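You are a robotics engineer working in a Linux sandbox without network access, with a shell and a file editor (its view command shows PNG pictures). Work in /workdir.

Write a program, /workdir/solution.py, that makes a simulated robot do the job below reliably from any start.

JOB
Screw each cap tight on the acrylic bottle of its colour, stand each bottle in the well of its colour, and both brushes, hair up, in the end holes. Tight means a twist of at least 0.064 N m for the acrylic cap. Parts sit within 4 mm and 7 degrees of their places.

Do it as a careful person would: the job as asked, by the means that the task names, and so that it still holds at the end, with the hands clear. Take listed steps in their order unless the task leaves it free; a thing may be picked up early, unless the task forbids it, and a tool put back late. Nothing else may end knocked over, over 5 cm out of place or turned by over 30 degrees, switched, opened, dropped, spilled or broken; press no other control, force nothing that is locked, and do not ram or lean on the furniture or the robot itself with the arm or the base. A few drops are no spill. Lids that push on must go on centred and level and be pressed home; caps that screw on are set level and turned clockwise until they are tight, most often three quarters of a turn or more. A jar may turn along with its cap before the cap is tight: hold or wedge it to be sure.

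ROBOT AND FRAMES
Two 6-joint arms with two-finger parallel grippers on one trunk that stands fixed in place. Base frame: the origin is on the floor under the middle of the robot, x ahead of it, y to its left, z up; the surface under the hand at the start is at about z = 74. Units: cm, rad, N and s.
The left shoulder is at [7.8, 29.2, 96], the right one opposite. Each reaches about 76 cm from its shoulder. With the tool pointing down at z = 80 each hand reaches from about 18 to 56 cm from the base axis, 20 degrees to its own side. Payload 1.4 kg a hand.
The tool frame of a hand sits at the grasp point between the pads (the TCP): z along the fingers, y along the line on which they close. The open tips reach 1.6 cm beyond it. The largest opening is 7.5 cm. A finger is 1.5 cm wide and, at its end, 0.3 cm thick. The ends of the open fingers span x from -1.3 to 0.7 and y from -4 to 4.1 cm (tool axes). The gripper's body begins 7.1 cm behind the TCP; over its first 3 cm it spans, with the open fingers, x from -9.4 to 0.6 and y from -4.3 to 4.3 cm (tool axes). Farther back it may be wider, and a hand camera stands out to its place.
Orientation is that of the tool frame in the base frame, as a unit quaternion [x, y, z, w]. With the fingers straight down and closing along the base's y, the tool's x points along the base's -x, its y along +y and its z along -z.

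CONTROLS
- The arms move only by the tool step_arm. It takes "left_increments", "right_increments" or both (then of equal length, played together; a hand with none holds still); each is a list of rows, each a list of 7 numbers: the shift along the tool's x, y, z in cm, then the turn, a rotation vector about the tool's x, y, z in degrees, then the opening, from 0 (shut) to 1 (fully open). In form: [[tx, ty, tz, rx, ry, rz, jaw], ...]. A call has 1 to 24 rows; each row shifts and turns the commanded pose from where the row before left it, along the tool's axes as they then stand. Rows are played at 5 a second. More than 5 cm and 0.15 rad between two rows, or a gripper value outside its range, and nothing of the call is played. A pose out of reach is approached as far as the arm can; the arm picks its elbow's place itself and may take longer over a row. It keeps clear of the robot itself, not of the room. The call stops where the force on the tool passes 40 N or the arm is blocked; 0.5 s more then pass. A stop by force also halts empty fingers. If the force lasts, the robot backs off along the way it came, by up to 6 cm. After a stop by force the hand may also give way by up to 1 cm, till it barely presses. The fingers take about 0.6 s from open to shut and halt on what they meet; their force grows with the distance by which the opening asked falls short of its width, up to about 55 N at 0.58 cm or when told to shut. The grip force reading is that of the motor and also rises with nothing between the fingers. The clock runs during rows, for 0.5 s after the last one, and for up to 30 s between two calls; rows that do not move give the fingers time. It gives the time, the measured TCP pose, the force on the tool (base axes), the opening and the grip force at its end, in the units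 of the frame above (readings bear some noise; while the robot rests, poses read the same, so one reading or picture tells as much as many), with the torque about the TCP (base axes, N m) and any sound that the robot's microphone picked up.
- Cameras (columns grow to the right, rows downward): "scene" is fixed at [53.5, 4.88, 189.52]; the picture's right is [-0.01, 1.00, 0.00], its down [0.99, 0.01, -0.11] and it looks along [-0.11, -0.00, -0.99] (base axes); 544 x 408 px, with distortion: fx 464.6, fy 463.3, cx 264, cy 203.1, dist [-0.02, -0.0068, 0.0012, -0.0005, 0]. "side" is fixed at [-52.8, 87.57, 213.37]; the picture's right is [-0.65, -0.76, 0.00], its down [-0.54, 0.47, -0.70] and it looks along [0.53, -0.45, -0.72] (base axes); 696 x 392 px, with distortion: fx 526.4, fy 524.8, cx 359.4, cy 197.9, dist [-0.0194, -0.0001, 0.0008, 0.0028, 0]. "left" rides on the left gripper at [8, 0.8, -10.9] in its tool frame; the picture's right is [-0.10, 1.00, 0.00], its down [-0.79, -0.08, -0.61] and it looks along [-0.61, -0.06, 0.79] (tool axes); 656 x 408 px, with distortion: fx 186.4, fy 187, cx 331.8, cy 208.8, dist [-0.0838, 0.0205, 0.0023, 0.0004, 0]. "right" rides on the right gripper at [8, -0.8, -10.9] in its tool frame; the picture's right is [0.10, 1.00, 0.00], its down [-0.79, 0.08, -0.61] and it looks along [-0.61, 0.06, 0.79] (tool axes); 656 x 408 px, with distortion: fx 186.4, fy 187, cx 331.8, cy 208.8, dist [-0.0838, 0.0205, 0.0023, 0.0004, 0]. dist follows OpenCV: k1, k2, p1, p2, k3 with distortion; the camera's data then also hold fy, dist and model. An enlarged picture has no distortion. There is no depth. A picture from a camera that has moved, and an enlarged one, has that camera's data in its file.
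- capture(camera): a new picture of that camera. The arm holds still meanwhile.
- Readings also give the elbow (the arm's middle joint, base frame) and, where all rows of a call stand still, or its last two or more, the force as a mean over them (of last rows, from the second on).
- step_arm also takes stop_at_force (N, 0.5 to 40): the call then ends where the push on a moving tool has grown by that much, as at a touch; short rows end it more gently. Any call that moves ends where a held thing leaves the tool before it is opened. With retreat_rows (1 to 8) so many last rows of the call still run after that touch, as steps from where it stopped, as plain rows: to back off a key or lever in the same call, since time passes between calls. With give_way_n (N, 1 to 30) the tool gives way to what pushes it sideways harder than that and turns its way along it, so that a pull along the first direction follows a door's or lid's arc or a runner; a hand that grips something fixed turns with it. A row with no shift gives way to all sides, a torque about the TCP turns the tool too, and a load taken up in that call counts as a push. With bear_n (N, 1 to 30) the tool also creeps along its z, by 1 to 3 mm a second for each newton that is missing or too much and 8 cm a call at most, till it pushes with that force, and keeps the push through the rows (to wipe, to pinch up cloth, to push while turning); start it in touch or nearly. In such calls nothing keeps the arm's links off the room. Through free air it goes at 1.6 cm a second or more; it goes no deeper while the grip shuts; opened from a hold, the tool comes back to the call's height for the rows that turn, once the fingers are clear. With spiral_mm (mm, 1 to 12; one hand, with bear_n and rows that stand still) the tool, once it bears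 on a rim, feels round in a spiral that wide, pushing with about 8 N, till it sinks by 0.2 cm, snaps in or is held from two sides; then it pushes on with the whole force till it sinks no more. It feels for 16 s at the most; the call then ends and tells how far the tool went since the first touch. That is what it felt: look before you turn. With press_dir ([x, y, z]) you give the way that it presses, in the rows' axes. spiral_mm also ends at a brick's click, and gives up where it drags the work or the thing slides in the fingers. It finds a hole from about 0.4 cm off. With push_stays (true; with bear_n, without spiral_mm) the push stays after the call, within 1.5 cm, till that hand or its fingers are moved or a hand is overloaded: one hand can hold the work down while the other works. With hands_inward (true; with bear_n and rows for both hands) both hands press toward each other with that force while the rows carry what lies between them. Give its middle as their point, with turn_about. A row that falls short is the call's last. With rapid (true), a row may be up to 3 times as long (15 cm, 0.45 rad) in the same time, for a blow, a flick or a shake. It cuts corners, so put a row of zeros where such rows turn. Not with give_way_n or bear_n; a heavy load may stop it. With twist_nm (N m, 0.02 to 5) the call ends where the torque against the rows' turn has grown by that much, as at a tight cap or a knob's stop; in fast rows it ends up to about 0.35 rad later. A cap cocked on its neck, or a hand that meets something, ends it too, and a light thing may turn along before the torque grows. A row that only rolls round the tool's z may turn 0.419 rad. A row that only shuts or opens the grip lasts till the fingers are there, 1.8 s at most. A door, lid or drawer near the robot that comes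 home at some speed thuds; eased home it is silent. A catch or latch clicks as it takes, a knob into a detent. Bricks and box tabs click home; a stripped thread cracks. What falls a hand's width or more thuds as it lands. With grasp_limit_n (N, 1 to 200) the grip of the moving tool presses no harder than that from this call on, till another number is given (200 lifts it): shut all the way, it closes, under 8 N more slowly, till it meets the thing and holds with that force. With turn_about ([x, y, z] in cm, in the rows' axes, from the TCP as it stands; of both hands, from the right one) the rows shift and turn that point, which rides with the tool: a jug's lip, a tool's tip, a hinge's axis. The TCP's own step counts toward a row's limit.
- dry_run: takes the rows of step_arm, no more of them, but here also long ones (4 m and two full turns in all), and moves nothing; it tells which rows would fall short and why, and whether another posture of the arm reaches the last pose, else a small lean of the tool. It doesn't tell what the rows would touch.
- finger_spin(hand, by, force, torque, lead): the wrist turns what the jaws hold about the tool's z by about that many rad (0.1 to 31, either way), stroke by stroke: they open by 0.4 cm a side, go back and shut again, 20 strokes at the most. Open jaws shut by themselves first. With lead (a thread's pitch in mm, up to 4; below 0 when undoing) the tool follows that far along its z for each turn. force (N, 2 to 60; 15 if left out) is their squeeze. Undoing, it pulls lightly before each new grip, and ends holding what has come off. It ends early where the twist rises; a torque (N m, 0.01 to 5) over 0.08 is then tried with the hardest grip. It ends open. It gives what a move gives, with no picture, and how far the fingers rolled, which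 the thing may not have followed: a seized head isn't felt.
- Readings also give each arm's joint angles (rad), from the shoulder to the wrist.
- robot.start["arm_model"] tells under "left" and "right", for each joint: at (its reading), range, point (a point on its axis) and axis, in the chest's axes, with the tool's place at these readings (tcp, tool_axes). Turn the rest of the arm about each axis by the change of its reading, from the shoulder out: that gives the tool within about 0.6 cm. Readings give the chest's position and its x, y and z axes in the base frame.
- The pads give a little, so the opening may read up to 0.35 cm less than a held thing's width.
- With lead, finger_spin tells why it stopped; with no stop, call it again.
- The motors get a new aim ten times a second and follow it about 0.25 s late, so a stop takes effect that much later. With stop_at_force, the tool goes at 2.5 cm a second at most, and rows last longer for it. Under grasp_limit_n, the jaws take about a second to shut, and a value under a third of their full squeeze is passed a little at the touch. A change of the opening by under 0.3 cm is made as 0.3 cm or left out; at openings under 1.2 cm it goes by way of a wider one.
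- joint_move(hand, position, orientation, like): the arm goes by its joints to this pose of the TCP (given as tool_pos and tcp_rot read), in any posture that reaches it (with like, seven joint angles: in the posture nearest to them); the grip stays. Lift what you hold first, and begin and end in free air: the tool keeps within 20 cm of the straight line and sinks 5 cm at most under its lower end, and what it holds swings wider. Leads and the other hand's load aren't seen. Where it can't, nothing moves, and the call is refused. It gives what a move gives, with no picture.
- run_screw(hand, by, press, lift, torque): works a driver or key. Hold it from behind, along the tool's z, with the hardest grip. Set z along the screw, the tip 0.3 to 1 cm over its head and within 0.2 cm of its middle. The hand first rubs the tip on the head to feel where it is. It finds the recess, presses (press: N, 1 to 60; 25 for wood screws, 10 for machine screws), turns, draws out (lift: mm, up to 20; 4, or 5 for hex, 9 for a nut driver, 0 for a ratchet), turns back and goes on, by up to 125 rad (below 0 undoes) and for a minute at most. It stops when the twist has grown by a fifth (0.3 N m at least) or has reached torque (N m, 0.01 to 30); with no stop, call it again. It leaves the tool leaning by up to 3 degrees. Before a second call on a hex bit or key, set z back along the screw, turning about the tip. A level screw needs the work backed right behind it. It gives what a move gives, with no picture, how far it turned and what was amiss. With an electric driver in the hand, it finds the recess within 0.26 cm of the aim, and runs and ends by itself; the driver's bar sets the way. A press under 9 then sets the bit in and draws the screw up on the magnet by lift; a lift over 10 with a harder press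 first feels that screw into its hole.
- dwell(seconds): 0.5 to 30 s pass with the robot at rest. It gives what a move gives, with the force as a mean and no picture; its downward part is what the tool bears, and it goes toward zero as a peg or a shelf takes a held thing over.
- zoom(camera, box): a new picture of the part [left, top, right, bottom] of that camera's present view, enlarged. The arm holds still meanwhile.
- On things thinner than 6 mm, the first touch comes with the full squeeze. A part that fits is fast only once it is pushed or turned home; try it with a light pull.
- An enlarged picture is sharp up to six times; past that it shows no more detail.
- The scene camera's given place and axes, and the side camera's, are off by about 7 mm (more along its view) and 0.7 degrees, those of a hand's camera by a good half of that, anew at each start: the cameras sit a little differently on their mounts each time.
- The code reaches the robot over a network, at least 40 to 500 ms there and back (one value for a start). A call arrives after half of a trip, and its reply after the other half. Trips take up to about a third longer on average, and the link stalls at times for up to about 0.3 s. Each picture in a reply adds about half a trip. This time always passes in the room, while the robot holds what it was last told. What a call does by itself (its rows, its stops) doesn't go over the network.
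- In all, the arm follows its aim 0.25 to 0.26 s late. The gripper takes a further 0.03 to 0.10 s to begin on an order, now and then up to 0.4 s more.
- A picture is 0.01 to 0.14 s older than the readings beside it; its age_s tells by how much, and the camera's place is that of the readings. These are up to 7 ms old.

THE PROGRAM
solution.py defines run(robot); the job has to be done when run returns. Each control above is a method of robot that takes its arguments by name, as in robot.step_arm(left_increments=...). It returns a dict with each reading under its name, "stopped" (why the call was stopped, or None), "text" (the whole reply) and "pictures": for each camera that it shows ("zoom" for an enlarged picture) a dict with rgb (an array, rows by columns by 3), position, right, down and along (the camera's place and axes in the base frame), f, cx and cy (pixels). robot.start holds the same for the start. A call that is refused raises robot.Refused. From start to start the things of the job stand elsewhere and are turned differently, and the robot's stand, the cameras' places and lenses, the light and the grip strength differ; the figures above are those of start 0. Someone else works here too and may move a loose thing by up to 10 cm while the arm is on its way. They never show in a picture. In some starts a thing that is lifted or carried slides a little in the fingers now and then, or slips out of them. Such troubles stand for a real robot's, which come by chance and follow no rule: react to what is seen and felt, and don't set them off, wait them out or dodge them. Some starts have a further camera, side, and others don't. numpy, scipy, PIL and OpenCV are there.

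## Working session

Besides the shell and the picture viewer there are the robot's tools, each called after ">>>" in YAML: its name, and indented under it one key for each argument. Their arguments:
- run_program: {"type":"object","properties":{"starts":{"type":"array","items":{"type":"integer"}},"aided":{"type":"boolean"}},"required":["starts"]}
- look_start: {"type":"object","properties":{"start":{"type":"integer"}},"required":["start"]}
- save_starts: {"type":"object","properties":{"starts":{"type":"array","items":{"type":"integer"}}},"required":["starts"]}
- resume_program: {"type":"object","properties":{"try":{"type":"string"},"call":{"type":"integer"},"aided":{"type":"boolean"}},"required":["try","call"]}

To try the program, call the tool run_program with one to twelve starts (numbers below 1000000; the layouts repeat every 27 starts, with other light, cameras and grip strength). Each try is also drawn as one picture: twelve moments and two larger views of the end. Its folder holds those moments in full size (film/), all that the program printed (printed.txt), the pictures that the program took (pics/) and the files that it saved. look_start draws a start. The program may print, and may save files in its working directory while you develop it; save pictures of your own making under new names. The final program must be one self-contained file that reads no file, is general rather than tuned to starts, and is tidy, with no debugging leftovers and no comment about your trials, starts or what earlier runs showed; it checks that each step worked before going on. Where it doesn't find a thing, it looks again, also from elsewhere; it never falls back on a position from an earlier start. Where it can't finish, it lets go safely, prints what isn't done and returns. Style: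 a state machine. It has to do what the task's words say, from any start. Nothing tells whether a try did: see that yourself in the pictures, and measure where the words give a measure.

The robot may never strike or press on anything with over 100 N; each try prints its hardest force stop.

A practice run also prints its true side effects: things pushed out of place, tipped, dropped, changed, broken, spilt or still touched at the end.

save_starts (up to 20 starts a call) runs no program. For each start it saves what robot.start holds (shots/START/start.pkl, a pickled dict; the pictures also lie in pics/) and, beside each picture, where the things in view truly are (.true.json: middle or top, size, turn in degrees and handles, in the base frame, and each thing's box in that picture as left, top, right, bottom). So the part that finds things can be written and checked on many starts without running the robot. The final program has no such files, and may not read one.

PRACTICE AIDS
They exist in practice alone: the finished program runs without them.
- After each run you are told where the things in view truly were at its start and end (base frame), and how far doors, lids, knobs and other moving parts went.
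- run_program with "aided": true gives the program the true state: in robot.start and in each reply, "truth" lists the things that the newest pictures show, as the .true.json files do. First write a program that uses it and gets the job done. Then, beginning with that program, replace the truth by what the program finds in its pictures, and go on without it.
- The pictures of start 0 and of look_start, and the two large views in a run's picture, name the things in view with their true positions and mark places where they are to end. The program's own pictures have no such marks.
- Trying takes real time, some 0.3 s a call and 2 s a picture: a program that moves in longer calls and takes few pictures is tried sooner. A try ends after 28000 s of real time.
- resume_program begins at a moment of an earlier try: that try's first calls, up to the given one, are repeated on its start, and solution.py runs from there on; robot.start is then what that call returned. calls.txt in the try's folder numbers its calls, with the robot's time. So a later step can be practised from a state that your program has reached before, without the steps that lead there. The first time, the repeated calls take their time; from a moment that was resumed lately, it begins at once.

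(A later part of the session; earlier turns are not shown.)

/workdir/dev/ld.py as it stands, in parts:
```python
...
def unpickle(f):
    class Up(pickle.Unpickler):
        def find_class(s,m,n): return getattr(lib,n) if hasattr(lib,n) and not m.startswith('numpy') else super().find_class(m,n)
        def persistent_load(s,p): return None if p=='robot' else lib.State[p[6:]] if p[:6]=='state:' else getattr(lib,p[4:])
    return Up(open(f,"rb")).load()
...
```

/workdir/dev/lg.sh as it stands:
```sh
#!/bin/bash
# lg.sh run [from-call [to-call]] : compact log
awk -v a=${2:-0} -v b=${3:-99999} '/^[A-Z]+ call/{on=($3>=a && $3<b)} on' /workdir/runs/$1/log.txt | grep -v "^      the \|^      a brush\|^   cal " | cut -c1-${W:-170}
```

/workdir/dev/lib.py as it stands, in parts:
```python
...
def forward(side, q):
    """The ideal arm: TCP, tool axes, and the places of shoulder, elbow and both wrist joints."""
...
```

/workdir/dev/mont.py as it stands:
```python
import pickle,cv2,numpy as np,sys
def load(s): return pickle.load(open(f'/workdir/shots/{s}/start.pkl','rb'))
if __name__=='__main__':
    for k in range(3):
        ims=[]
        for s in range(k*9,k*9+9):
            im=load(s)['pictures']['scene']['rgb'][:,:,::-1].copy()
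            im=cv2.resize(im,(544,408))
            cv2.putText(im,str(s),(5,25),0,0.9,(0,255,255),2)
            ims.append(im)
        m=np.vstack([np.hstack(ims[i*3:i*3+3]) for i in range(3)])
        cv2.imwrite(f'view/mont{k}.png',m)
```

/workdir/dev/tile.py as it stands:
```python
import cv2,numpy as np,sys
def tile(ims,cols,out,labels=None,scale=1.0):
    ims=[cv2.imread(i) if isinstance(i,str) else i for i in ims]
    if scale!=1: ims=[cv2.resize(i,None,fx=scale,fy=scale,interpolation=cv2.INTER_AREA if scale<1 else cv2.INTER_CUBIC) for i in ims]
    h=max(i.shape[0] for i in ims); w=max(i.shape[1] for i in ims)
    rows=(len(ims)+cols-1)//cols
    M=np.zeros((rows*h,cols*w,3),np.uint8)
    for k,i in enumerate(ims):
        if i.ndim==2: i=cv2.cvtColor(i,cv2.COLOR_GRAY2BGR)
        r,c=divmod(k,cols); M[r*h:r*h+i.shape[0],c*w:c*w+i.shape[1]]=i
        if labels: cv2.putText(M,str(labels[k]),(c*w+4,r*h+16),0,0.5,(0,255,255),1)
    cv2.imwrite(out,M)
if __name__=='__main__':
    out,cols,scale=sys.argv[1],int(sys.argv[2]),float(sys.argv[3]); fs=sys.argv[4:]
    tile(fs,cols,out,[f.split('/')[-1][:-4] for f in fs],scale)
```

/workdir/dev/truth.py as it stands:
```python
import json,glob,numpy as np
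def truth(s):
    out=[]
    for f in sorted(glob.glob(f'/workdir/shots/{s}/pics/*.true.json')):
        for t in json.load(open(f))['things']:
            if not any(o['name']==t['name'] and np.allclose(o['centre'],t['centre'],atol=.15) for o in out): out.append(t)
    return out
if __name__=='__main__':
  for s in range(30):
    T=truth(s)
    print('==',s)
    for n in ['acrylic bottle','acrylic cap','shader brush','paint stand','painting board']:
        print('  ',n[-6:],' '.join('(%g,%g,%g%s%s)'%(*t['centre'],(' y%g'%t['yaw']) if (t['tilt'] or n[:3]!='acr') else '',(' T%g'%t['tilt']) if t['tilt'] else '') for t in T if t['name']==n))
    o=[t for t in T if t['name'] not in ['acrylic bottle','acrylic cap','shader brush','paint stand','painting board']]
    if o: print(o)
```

```bash
cd /workdir; dev/lg.sh 020_start9 96 127; dev/lg.sh 020_start13 83 105;  dev/lg.sh 020_start13 271 400 | head -30; grep -A14 "^SURVEY call 105" runs/020_start13/log.txt | cut -c1-150
```

```text
CHOOSE call 96 t 211 cpu 19 
PICK call 96 t 211 cpu 19 the cap of well 1 left cost 1.85 lean 1 held 0 from [ 33.9  -13.41  75.64] -> [28.51 34.67 83.05] ONTO
      fit #102 cap L2.12 sp 0.25 share 0.88 n 45 paint 0.86 d [-0.05 -0.25 -0.02] err [-0.01 -0.26  0.04] tilt 0.5/0
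      settle 0.09/0.09 n107
      closed gap 2.70 off [ 0.01 -0.07 -0.03]
PLACE call 108 t 234 cpu 20 
      fit #111 cap L2.12 sp 0.10 share 0.90 n 27 paint 0.86 d [0.02 0.09 0.05] err [ 0.27  0.01 -0.16] tilt 0.7/1
      fit #111 cap L2.12 sp 0.50 share 0.90 n 26 paint 0.86 d [-0.3   0.05  0.43] err [-0.06 -0.03  0.22] tilt 11.1/1
    load [-0.    0.08  1.12] [ 0.  0. -1.] slid 0.10
      fit #113 cap L2.12 sp 0.10 share 0.79 n 26 paint 0.86 d [-0.05  0.04  0.03] err [ 0.24 -0.02 -0.14] tilt 0.4/0
      fit #113 cap L2.12 sp 0.50 share 0.81 n 26 paint 0.86 d [-0.06  0.04  0.05] err [ 0.23 -0.02 -0.12] tilt 0.5/0
    load [0.03 0.13 1.08] [-0. -0. -1.] slid 0.07
      fit #113 bottle L8.82 sp 0.25 share 0.72 n 39 paint 0.86 d [-0.02 -0.13  0.08] err [0.12 0.04 0.08] tilt 1.1/0
      settle 0.10/0.07 n122
      down push 0: off [-0.26 -0.05 -0.02] F [3.1 1.3 7.5]
      down push 7: off [-0.32 -0.1   0.02] F [-3.6 -0.8  9.7]
   [call 126 {'heard': 'thud'}]
      fit #127 bottle L8.82 sp 0.25 share 0.77 n 59 paint 0.86 d [-0.1   0.07  0.07] err [0.1  0.11 0.07] tilt 1.2/0
      fit #127 bottle L10.45 sp 0.25 share 0.65 n 53 paint 0.87 d [-0.32  0.   -0.03] err [-0.1   0.06 -0.03] tilt 1.3/0
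      fit #127 bottle L10.25 sp 0.25 share 0.73 n 60 paint 0.90 d [-0.25  0.04 -0.06] err [-0.03  0.09 -0.06] tilt 1.4/0
      fit #127 bottle L10.05 sp 0.25 share 0.65 n 53 paint 0.90 d [-0.2   0.05  0.07] err [0.02 0.1  0.07] tilt 1.7/0
      fit #127 bottle L9.85 sp 0.25 share 0.58 n 48 paint 0.90 d [-0.13  0.06  0.  ] err [0.09 0.11 0.  ] tilt 1.5/0
    placed the bottle of well 1 [28.74 34.77 74.67]  ([39.9, 38.0, 75.6], -96.0, 0) ([28.8, 35.7, 79.0], 53.0, 0)
CHOOSE call 83 t 180 cpu 15 
PICK call 83 t 180 cpu 17 the cap of well 1 right cost 1.78 lean 0 held 0 from [31.24 -9.92 75.57] -> [ 45.16 -25.44  74.6 ] 
      fit #90 cap L2.12 sp 0.25 share 0.59 n 29 paint 0.86 d [ 0.09  0.2  -0.32] err [ 0.03  0.19 -0.25] tilt 12.1/25
      fit #90 cap L2.12 sp 0.80 share 0.74 n 37 paint 0.86 d [ 0.05 -0.01  0.16] err [-0.02 -0.03  0.23] tilt 16.4/25
      settle 0.09/0.09 n92
      closed gap 2.92 off [-0.16  0.05 -0.03]
PLACE call 93 t 211 cpu 17 
      fit #95 cap L2.12 sp 0.10 share 0.58 n 21 paint 0.86 d [-0.08 -0.05 -0.04] err [-0.14  0.17  0.54] tilt 0.3/12
      fit #95 cap L2.12 sp 0.50 share 0.84 n 36 paint 0.86 d [ 0.17  0.02 -0.58] err [ 0.11  0.25 -0.01] tilt 10.1/12
    load [-0.38  0.02  1.69] [ 0.39 -0.   -0.92] slid 0.67
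      fit #97 cap L2.12 sp 0.10 share 0.84 n 36 paint 0.86 d [-0.01  0.13  0.04] err [-0.1   0.32 -0.13] tilt 0.2/14
      fit #97 cap L2.12 sp 0.50 share 0.85 n 34 paint 0.86 d [0.03 0.09 0.33] err [-0.06  0.28  0.16] tilt 1.2/14
    load [-0.48 -0.    1.6 ] [ 0.39 -0.   -0.92] slid 0.14
      fit #99 cap L2.12 sp 0.10 share 0.68 n 30 paint 0.86 d [-0.06  0.02 -0.05] err [-0.06  0.35 -0.31] tilt 0.2/14
      fit #99 cap L2.12 sp 0.50 share 0.59 n 26 paint 0.86 d [-0.11  0.08 -0.48] err [-0.12  0.42 -0.74] tilt 4.0/14
    load [-0.53  0.05  1.64] [ 0.39 -0.   -0.92] slid 0.08
      settle 0.10/0.20 n100
      down push 0: off [0.04 0.06 0.12] F [-6.1 -3.   2.5]
      fit #104 cap L2.12 sp 0.25 share 0.62 n 18 paint 0.86 d [ 0.58 -0.01 -0.09] err [ 0.09  0.2  -0.03] tilt 0.2/0
      fit #104 cap L2.12 sp 0.80 share 0.66 n 19 paint 0.86 d [ 0.59 -0.09 -0.03] err [0.1  0.12 0.03] tilt 0.5/0
  !!! Trouble('the cap of well 1 is not to be seen where it should be') 
RECOVER call 104 t 230 cpu 18 
CHOOSE call 271 t 529 cpu 32 
PICK call 271 t 529 cpu 33 the bottle of well 1 right cost 3.35 lean 40 held -40 from [37.93 24.73 79.42] -> [ 53.29 -12.32  75.2 ] 
      fit #278 bottle L9.85 sp 0.25 share 0.93 n 64 paint 0.60 d [-0.03  0.02  0.01] err [-0.05  0.07  0.01] tilt 0.3/0
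   [call 279 {'heard': 'thud'}]
      settle 1.49/0.09 n287
      closed gap 3.38 off [-0.42 -1.08 -1.36]
PLACE call 288 t 565 cpu 34 
      ABSENT #290 the cap of well 4 share 0.45 n 15 paint 0.00
  !!! Trouble('the cap of well 4 is no longer where it was') 
RECOVER call 290 t 570 cpu 34 
      fit #293 bottle L9.85 sp 0.10 share 0.89 n 31 paint 0.36 d [0.01 0.1  0.12] err [0.06 0.03 0.14] tilt 0.4/1
      fit #293 bottle L9.85 sp 0.50 share 1.00 n 30 paint 0.22 d [0.13 0.25 0.13] err [0.16 0.16 0.15] tilt 3.7/1
    load [-1.44  0.04  0.78] [-0.61 -0.   -0.79] slid 0.19
      fit #295 bottle L9.85 sp 0.10 share 0.86 n 31 paint 0.44 d [-0.07 -0.05 -0.04] err [0.06 0.09 0.15] tilt 0.7/1
      fit #295 bottle L9.85 sp 0.50 share 0.89 n 31 paint 0.34 d [-0.11 -0.16 -0.01] err [ 0.02 -0.    0.18] tilt 1.3/1
    load [-1.35  0.07  0.76] [-0.61 -0.01 -0.79] slid 0.12
      settle 0.09/0.07 n301
      down push 0: off [0.14 0.12 0.18] F [3.  5.1 3.8]
      fit #305 bottle L9.85 sp 0.25 share 0.79 n 34 paint 0.87 d [0.26 0.22 0.19] err [0.14 0.17 0.19] tilt 0.2/0
    placed the bottle of well 1 [38.17 25.01 74.79]  ([37.4, 24.2, 79.0], 22.0, 0) None
SURVEY call 305 t 593 cpu 34 
      stand #308 (array([-0.02, -0.02, -0.04]), np.float64(-0.02))
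  !!! AttributeError("'float' object has no attribute 'reshape'") Traceback (most recent call last):
  File "solution.py", line 2062, in g
    try: return f(job)
                ~^^^^^
  File "solution.py", line 2010, in g
    r=f(*a,**k)
  File "solution.py", line 1861, in survey
    self.worker.survey(views)
SURVEY call 105 t 232 cpu 18 
      stand #108 (array([-0.02, -0.01, -0.06]), np.float64(-0.02))
   cal left 16 2.00 [ 0.25 -0.25 -0.68 -4.07 -1.22  1.05] [-1.48  0.97 -0.64] [ 0.37 -0.76 -0.21 -0.04 -0.02] [-0.06  0.15  0.15]
   cal right 20 0.82 [-0.85  0.41 -0.14  3.02 -0.75 -2.1 ] [ 1.18  1.12 -0.83] [-0.21 -0.9  -0.32  0.13 -0.02] [-0.51  0.03  0.29]
      the bottle of well 1 8.82 (array([38.75, 23.81, 78.94]), 'err [ 0.02 -0.02 -0.07] tilt 1.4/0')
      the bottle of well 2 8.82 (array([44.52, 38.08, 78.96]), 'err [-0.05  0.11 -0.05] tilt 1.2/0')
      the bottle of well 3 8.82 (array([ 36.65, -27.83,  79.03]), 'err [-0.09 -0.07  0.02] tilt 3.1/0')
      the bottle of well 4 8.82 (array([33.08, 15.32, 79.03]), 'err [-0.07 -0.06  0.02] tilt 0.6/0')
      the bottle of well 5 8.82 (array([ 50.14, -35.13,  79.09]), 'err [-0.03  0.06  0.08] tilt 0.4/0')
      a brush 19.5 (array([41.17, -1.14, 76.27]), 'err [-0.03 -0.04 -0.03] tilt 89.9/90')
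      a brush 19.5 (array([36.32, -1.12, 76.23]), 'err [-0.07 -0.07 -0.07] tilt 90.4/90')
      the cap of well 1 2.12 (array([ 45.65, -25.66,  75.69]), 'err [-0.01 -0.02  0.09] tilt 1.2/0')
      the cap of well 2 2.12 (array([ 39.79, -18.61,  75.64]), 'err [-0.03 -0.02  0.04] tilt 0.1/0')
      the cap of well 3 2.12 (array([39.13, 18.69, 75.65]), 'err [ 0.04 -0.03  0.05] tilt 0.7/0')
      the cap of well 4 2.12 (array([ 63.45, -19.93,  75.67]), 'err [ 0.03 -0.02  0.07] tilt 0.5/0')
```

View /workdir/runs/020_start13/film.png

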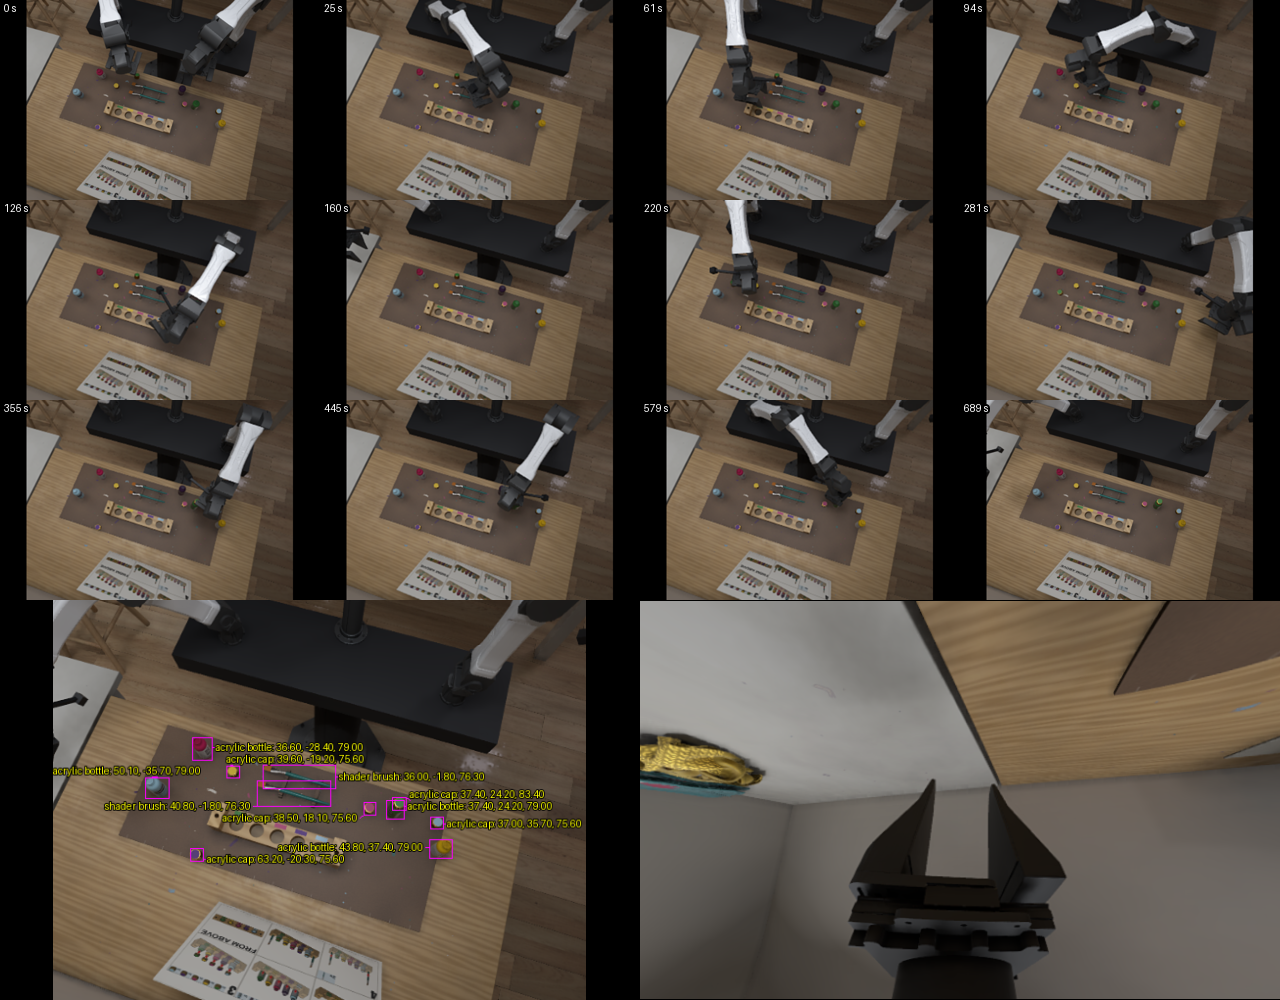

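```bash
cd /workdir; cat > dev/t_sends.py <<'P'
import sys; sys.path.insert(0,'/workdir/dev')
from ld import *
S=unpickle('runs/%s/sends.pkl'%sys.argv[1]); a,b=int(sys.argv[2]),int(sys.argv[3])
for s in S:
    if a<=s['n']<=b:
        A=s['aims'][-1]; p=forward(s['side'],np.array([A,s['q']]))[0]
        print(s['n'],'%.0f'%s['t'],s['side'],'/'.join(s['where'][:3])[:28].ljust(28),len(s['aims']),'q',s['q'],'aim-q',np.round((A-s['q'])*1000).astype(int),'d',p[0]-p[1],'F',s['force'],(s['stopped'] or '')[:20])
P
python3 dev/t_sends.py 020_start13 270 290; cat runs/020_start13/calls.txt | sed -n '272,280p'
```

```text
270 529 1 follow/glide/tighten         6 q [0.05 0.39 1.79 1.07 1.59 1.26] aim-q [ -1 -11   4   3   6   3] d [-0.08  0.14  0.24] F [ 0.3 -0.3 -3.8] 
272 536 1 follow/park/move             20 q [-1.57  0.08  1.65  1.41  1.57  0.  ] aim-q [ -3   0   4  -1 -11 -12] d [ 0.06 -0.06 -0.1 ] F [ 0.3 -1.  -3.5] 
273 541 -1 follow/move/come_over        22 q [0.02 0.56 1.42 0.72 1.68 0.13] aim-q [  29   29 -127   90   19   41] d [1.15 1.28 2.11] F [-8.4 -0.8 -1.2] 
274 546 -1 follow/move/come_over        22 q [1.12 0.83 1.23 0.35 1.77 0.29] aim-q [  -7   58 -193  121    8    7] d [1.3  1.46 2.39] F [-3.9 -9.2  0.9] 
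276 548 -1 grip/approach/pick           2 q [1.12 0.83 1.23 0.34 1.77 0.29] aim-q [  -7   59 -197  129    7    7] d [1.24 1.42 2.36] F [-2.  -2.7  0.9] 
277 550 -1 follow/move/approach         7 q [1.12 0.9  1.3  0.22 1.77 0.29] aim-q [  -7   33 -154  108    1   -4] d [1.19 1.36 2.36] F [-0.5 -1.2  3.4] 
279 552 -1 follow/glide/close_on        7 q [1.11 1.02 1.16 0.24 1.76 0.28] aim-q [  -7   46 -185  139   -7  -10] d [1.02 1.29 2.24] F [-0.6  0.3  2.8] 
280 554 -1 settle/close_on/pick         3 q [1.1  1.05 1.14 0.25 1.76 0.28] aim-q [  -6   46 -183  143   -5   -8] d [0.95 1.16 2.13] F [ -6.2 -11.2   1.9] 
281 555 -1 settle/close_on/pick         3 q [1.1  1.06 1.12 0.27 1.76 0.28] aim-q [  -6   46 -184  146    6   -7] d [1.09 1.01 2.16] F [-5.1 -9.5  2. ] 
282 556 -1 settle/close_on/pick         3 q [1.1  1.06 1.11 0.28 1.76 0.28] aim-q [  -6   51 -203  161    6   -8] d [1.09 1.11 2.36] F [-4.6 -7.6  1.1] 
283 557 -1 settle/close_on/pick         3 q [1.1  1.07 1.08 0.32 1.77 0.28] aim-q [  -7   50 -189  143    4   -6] d [1.09 1.03 2.19] F [ -5.5 -10.6   1.4] 
284 559 -1 settle/close_on/pick         3 q [1.1  1.07 1.06 0.34 1.77 0.28] aim-q [  -7   50 -195  143    3   -8] d [1.14 1.13 2.42] F [-3.5 -7.5  0.1] 
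285 560 -1 settle/close_on/pick         3 q [1.1  1.06 1.05 0.36 1.77 0.28] aim-q [  -6   52 -202  144    3   -8] d [1.13 1.22 2.54] F [-3.1 -4.5 -3. ] 
286 561 -1 settle/close_on/pick         3 q [1.1  1.06 1.03 0.36 1.77 0.28] aim-q [  -6   54 -199  144    2   -8] d [1.04 1.05 2.33] F [-4.7 -8.5  0.5] 
287 563 -1 settle/close_on/pick         3 q [1.1  1.06 1.02 0.36 1.77 0.28] aim-q [  -6   58 -218  146    0   -6] d [1.18 1.37 2.78] F [-1.9 -5.1 -1.5] 
288 565 -1 grip/close_on/pick           2 q [1.1  1.06 1.02 0.36 1.76 0.28] aim-q [  -5   57 -216  145    4   -5] d [1.13 1.38 2.76] F [-1.1 -1.2 -0.8] 
289 570 -1 follow/move/come_over        20 q [0.48 0.54 1.51 0.65 2.12 0.92] aim-q [  13   32 -151  113   14   26] d [1.13 1.15 2.63] F [ 6.4  4.3 -1. ] 
272 535.6 s step_arm
273 540.7 s step_arm
274 545.8 s step_arm
275 546.0 s zoom
276 547.6 s step_arm
277 549.7 s step_arm
278 549.9 s zoom
279 552.2 s step_arm
280 553.5 s step_arm
```

```bash
cd /workdir; cat > dev/t_drift.py <<'P'
import sys; sys.path.insert(0,'/workdir/dev')
from ld import *
for run in sys.argv[1:]:
  S=unpickle('runs/%s/sends.pkl'%run); print(run)
  for side in (1,-1):
    seg=[]
    def flush(why):
        if seg: D=np.array([d for _,d,_ in seg]); E=np.array([e for *_,e in seg]); print('  side',side,'calls %d-%d'%(seg[0][0],seg[-1][0]),'n',len(seg),'mean d',D.mean(0),'sd',D.std(0),'mrad',np.round(E.mean(0)*1e3).astype(int),np.round(E.std(0)*1e3).astype(int),why)
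        seg.clear()
    for s in S:
        if s['stopped']: flush('stop of %d'%s['side']); continue
        if s['side']==side and s['where'][0] in('follow','settle') and 'stroke' not in s['where'] and 'lower' not in s['where']:
            p=forward(side,np.array([s['aims'][-1],s['q']]))[0]; seg.append((s['n'],p[0]-p[1],s['aims'][-1]-s['q']))
    flush('end')
P
python3 dev/t_drift.py 020_start13 020_start2 020_start5 | cut -c1-170
```

```text
020_start13
  side 1 calls 3-139 n 27 mean d [ 0.07 -0.05  0.07] sd [0.22 0.19 0.16] mrad [ 0  1 -3  1  1  2] [ 2  6  8 11  9 15] stop of -1
  side 1 calls 167-199 n 14 mean d [ 0.05 -0.08  0.13] sd [0.11 0.11 0.12] mrad [ 2 -2 -3  3 -2 -2] [2 4 4 7 7 7] stop of 1
  side 1 calls 207-226 n 5 mean d [0.03 0.02 0.05] sd [0.14 0.11 0.14] mrad [-1 -1 -1  0 -1 -5] [1 4 3 8 5 8] stop of 1
  side 1 calls 234-254 n 6 mean d [-0.    0.03  0.04] sd [0.11 0.07 0.05] mrad [-1  0 -2  2  0 -2] [2 3 3 6 5 9] stop of 1
  side 1 calls 262-263 n 2 mean d [0.07 0.07 0.02] sd [0.01 0.03 0.  ] mrad [ 0 -5  4 -8  4 -3] [1 1 1 1 0 0] stop of 1
  side 1 calls 270-339 n 7 mean d [0.08 0.05 0.05] sd [0.2  0.18 0.11] mrad [-2 -1 -1 -1 -2 -1] [3 5 4 7 9 9] end
  side -1 calls 4-150 n 48 mean d [ 0.04  0.03 -0.06] sd [0.17 0.16 0.18] mrad [ 0  2  0 -4 -1 -2] [ 2  6 10 11  7 12] stop of -1
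  side -1 calls 163-166 n 3 mean d [0.7  1.21 2.15] sd [0.18 0.27 0.19] mrad [ 12  -1 -92  93   1  12] [12 34 52 10  7 14] stop of 1
  side -1 calls 273-356 n 35 mean d [0.43 0.45 0.9 ] sd [0.56 0.6  1.14] mrad [ -1  18 -69  49   1  -1] [ 7 24 90 67  8 12] end
020_start2
  side 1 calls 4-265 n 74 mean d [ 0.1  -0.09  0.  ] sd [0.19 0.12 0.19] mrad [ 1  0  1 -6  1  2] [ 2  6  8  9  7 10] stop of 1
  side 1 calls 273-274 n 2 mean d [ 0.22 -0.1   0.25] sd [0.01 0.01 0.02] mrad [  1 -12  10 -15  -6   7] [0 1 1 0 1 0] stop of 1
  side 1 calls 281-494 n 54 mean d [ 0.09 -0.12  0.13] sd [0.22 0.14 0.13] mrad [ 1  0 -4  3  0  4] [ 2  6  7  8  7 10] end
  side -1 calls 3-158 n 26 mean d [-0.04  0.03  0.03] sd [0.19 0.14 0.16] mrad [-1 -1  1  0  0  1] [ 2  6  6 10  9 12] stop of 1
  side -1 calls 311-487 n 47 mean d [-0.22  0.06 -0.1 ] sd [0.18 0.13 0.17] mrad [ 2 -3  9 -4  1  0] [ 4  5  9  8  8 11] end
020_start5
  side 1 calls 3-92 n 28 mean d [0.07 0.06 0.01] sd [0.19 0.16 0.21] mrad [-2  0  0 -1  0  0] [ 2  4  7  9  8 12] stop of 1
  side 1 calls 97-240 n 33 mean d [ 0.09 -0.    0.01] sd [0.16 0.13 0.19] mrad [ 0  2 -3  0  0  1] [ 2  5  7 11  6  9] stop of 1
  side 1 calls 248-267 n 6 mean d [-0.   -0.06  0.04] sd [0.1  0.1  0.11] mrad [-1 -1  0  1 -5  3] [1 5 4 6 5 7] stop of 1
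  side 1 calls 275-276 n 2 mean d [-0.06  0.05 -0.09] sd [0.05 0.01 0.01] mrad [ 2  4 -2  5  7  8] [0 2 4 2 0 1] stop of 1
  side 1 calls 283-285 n 2 mean d [-0.04 -0.03  0.2 ] sd [0.01 0.02 0.02] mrad [ 0 -1 -7 10 -1 -5] [2 2 1 0 3 8] stop of -1
  side 1 calls 332-686 n 41 mean d [-0.17 -0.37  0.24] sd [0.2  0.16 0.14] mrad [ 4 -8  6  4 -6 -3] [ 5  7  9 10  8 17] end
  side -1 calls 4-71 n 22 mean d [ 0.09 -0.02 -0.02] sd [0.2  0.17 0.15] mrad [ 0  0  1 -5  1 -2] [ 2  6  8 10  9 11] stop of 1
  side -1 calls 109-173 n 17 mean d [-0.17  0.36 -0.08] sd [0.19 0.12 0.18] mrad [ 7 -6 13 -5 -1  1] [ 4  4  7 10  8 10] stop of 1
  side -1 calls 286-302 n 13 mean d [-0.74  0.84  0.83] sd [0.36 0.12 0.3 ] mrad [ 17  -9 -12   8  -5  12] [ 2  6 11 12  7  8] stop of -1
  side -1 calls 307-692 n 136 mean d [0.06 0.02 0.02] sd [0.23 0.18 0.17] mrad [ 0  0  0 -2  0  0] [ 3  6  8 10  9 10] end
```

```bash
cd /workdir; python3 dev/t_sends.py 020_start13 146 167; dev/lg.sh 020_start13 138 164 | grep -v "fit #"
```

```text
146 307 -1 settle/close_on/pick         3 q [0.28 0.53 2.16 0.03 2.16 0.97] aim-q [  0   4   1 -12  -8 -11] d [ 0.1   0.13 -0.13] F [-5.2 -1.3  3.9] 
147 310 -1 grip/close_on/pick           2 q [0.28 0.53 2.16 0.02 2.16 0.97] aim-q [-2  2  1 -9 -8 -9] d [ 0.09  0.08 -0.08] F [-0.9 -0.5  2.3] 
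148 315 -1 follow/move/come_over        24 q [1.04 0.95 0.88 0.56 1.56 0.03] aim-q [ -2   6 -10  15  -9 -12] d [-0.03 -0.13 -0.18] F [ -7.3 -11.2  -1.7] 
150 317 -1 follow/move/bring            4 q [1.04 0.96 0.93 0.5  1.56 0.03] aim-q [ -1   2   7 -18  -7  -9] d [ 0.09  0.18 -0.13] F [0.9 1.2 2.6] 
152 319 -1 follow/glide/lower           4 q [1.04 0.97 0.97 0.45 1.56 0.03] aim-q [ -1   1   9 -18  -8  -2] d [ 0.04  0.16 -0.13] F [-0.9 -2.1  2.5] 
153 320 -1 settle/lower/place           3 q [1.04 0.96 0.97 0.45 1.56 0.03] aim-q [ -2  -3  12 -24  -8   0] d [0.11 0.19 0.05] F [-4.8 -9.1 -0.3] 
154 322 -1 settle/lower/place           3 q [1.04 0.96 0.99 0.43 1.56 0.03] aim-q [  0  -5   1 -12  -5  -2] d [0.07 0.27 0.45] F [-1.6 -3.2 -2.8] 
155 323 -1 settle/lower/place           3 q [1.04 0.96 1.   0.43 1.56 0.03] aim-q [  1  -1 -14  12  -2  -1] d [-0.06  0.14  0.43] F [ 3.3  6.3 -1.4] 
156 324 -1 settle/lower/place           3 q [1.04 0.96 0.97 0.45 1.56 0.03] aim-q [ 1  5  0  7  5 -1] d [-0.07 -0.17 -0.38] F [ 0.6 -0.3  1.5] 
157 326 -1 settle/lower/place           3 q [1.04 0.96 0.98 0.45 1.56 0.03] aim-q [ 1  4 -5  5  6  0] d [ 0.04 -0.05 -0.12] F [1.8 2.4 2.5] 
158 327 -1 settle/lower/place           3 q [1.04 0.97 0.97 0.45 1.56 0.03] aim-q [ 1  0 11 -9  5  1] d [-0.02 -0.06 -0.29] F [0.5 0.8 3.1] 
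159 329 -1 settle/lower/place           3 q [1.04 0.96 0.98 0.44 1.56 0.03] aim-q [ 0 -3  5 -8  6  1] d [0.1  0.02 0.1 ] F [0.1 0.3 0.1] 
160 331 -1 follow/glide/lower           4 q [1.04 0.97 1.   0.43 1.56 0.03] aim-q [  0   4   2 -22   4   4] d [ 0.23  0.29 -0.05] F [ -6.7 -10.6  -0.9] 
161 332 -1 follow/glide/lower           3 q [1.04 0.97 1.02 0.38 1.56 0.03] aim-q [ 2 19 -7 59 -5 -5] d [-0.77 -1.01 -1.64] F [ 2.4  4.4 10.7] 
162 334 -1 grip/let_go/place            2 q [1.04 0.97 1.01 0.39 1.56 0.03] aim-q [ 2 21 -2 58 -8 -6] d [-0.89 -1.07 -1.9 ] F [2.5 2.9 0.8] right hand out of re
163 336 -1 follow/glide/let_go          6 q [1.04 0.8  1.31 0.27 1.56 0.03] aim-q [  -4   33 -149  101   -7   -7] d [0.95 1.29 2.41] F [ 4.9  8.6 -1.9] 
165 342 -1 follow/park/move             22 q [-0.14  0.45  1.54  0.72  1.56 -0.01] aim-q [  23   14 -105  100   10   17] d [0.54 0.85 2.09] F [ 1.8 -0.4 -3.2] 
166 347 -1 follow/park/move             21 q [-1.59  0.13  1.68  1.33  1.58 -0.04] aim-q [ 19 -48 -23  78   0  25] d [0.62 1.49 1.95] F [-1.3 -5.8  1.6] 
167 351 1 follow/move/come_over        20 q [0.08 0.4  1.74 1.1  1.59 1.28] aim-q [ 1  1 -2 -3  7 10] d [ 0.17  0.06 -0.03] F [-3.   0.2  0.5] 
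CHOOSE call 138 t 284 cpu 24 
PICK call 138 t 284 cpu 26 the cap of well 1 right cost 4.60 lean 41 held -40 from [ 45.65 -25.66  75.69] -> [38.84 23.78 82.86] ONTO
      settle 0.05/0.09 n146
      closed gap 2.70 off [ 0.04  0.09 -0.04]
PLACE call 147 t 310 cpu 26 
    load [ 0.02 -0.05  1.12] [-0.65 -0.   -0.76] slid 0.12
    load [-0.01 -0.03  1.12] [-0.64  0.   -0.76] slid 0.04
      settle 0.10/0.07 n159
      down push 0: off [-0.03 -0.3  -0.13] F [ -6.7 -10.6  -0.9]
      down push 7: off [ 0.08  0.23 -0.14] F [ 2.4  4.4 10.7]
   [call 162 {'right hand out of reach, approached as far as the arm can': "row 1 (row 1: the arm can't take that pose from this posture; short by 0.0 cm and 0.07 rad)"}]
    placed the bottle of well 1 [38.93 24.12 74.75]  ([38.1, 23.0, 84.0], 121.0, 0) ([38.1, 23.0, 79.0], 17.0, 0)
```

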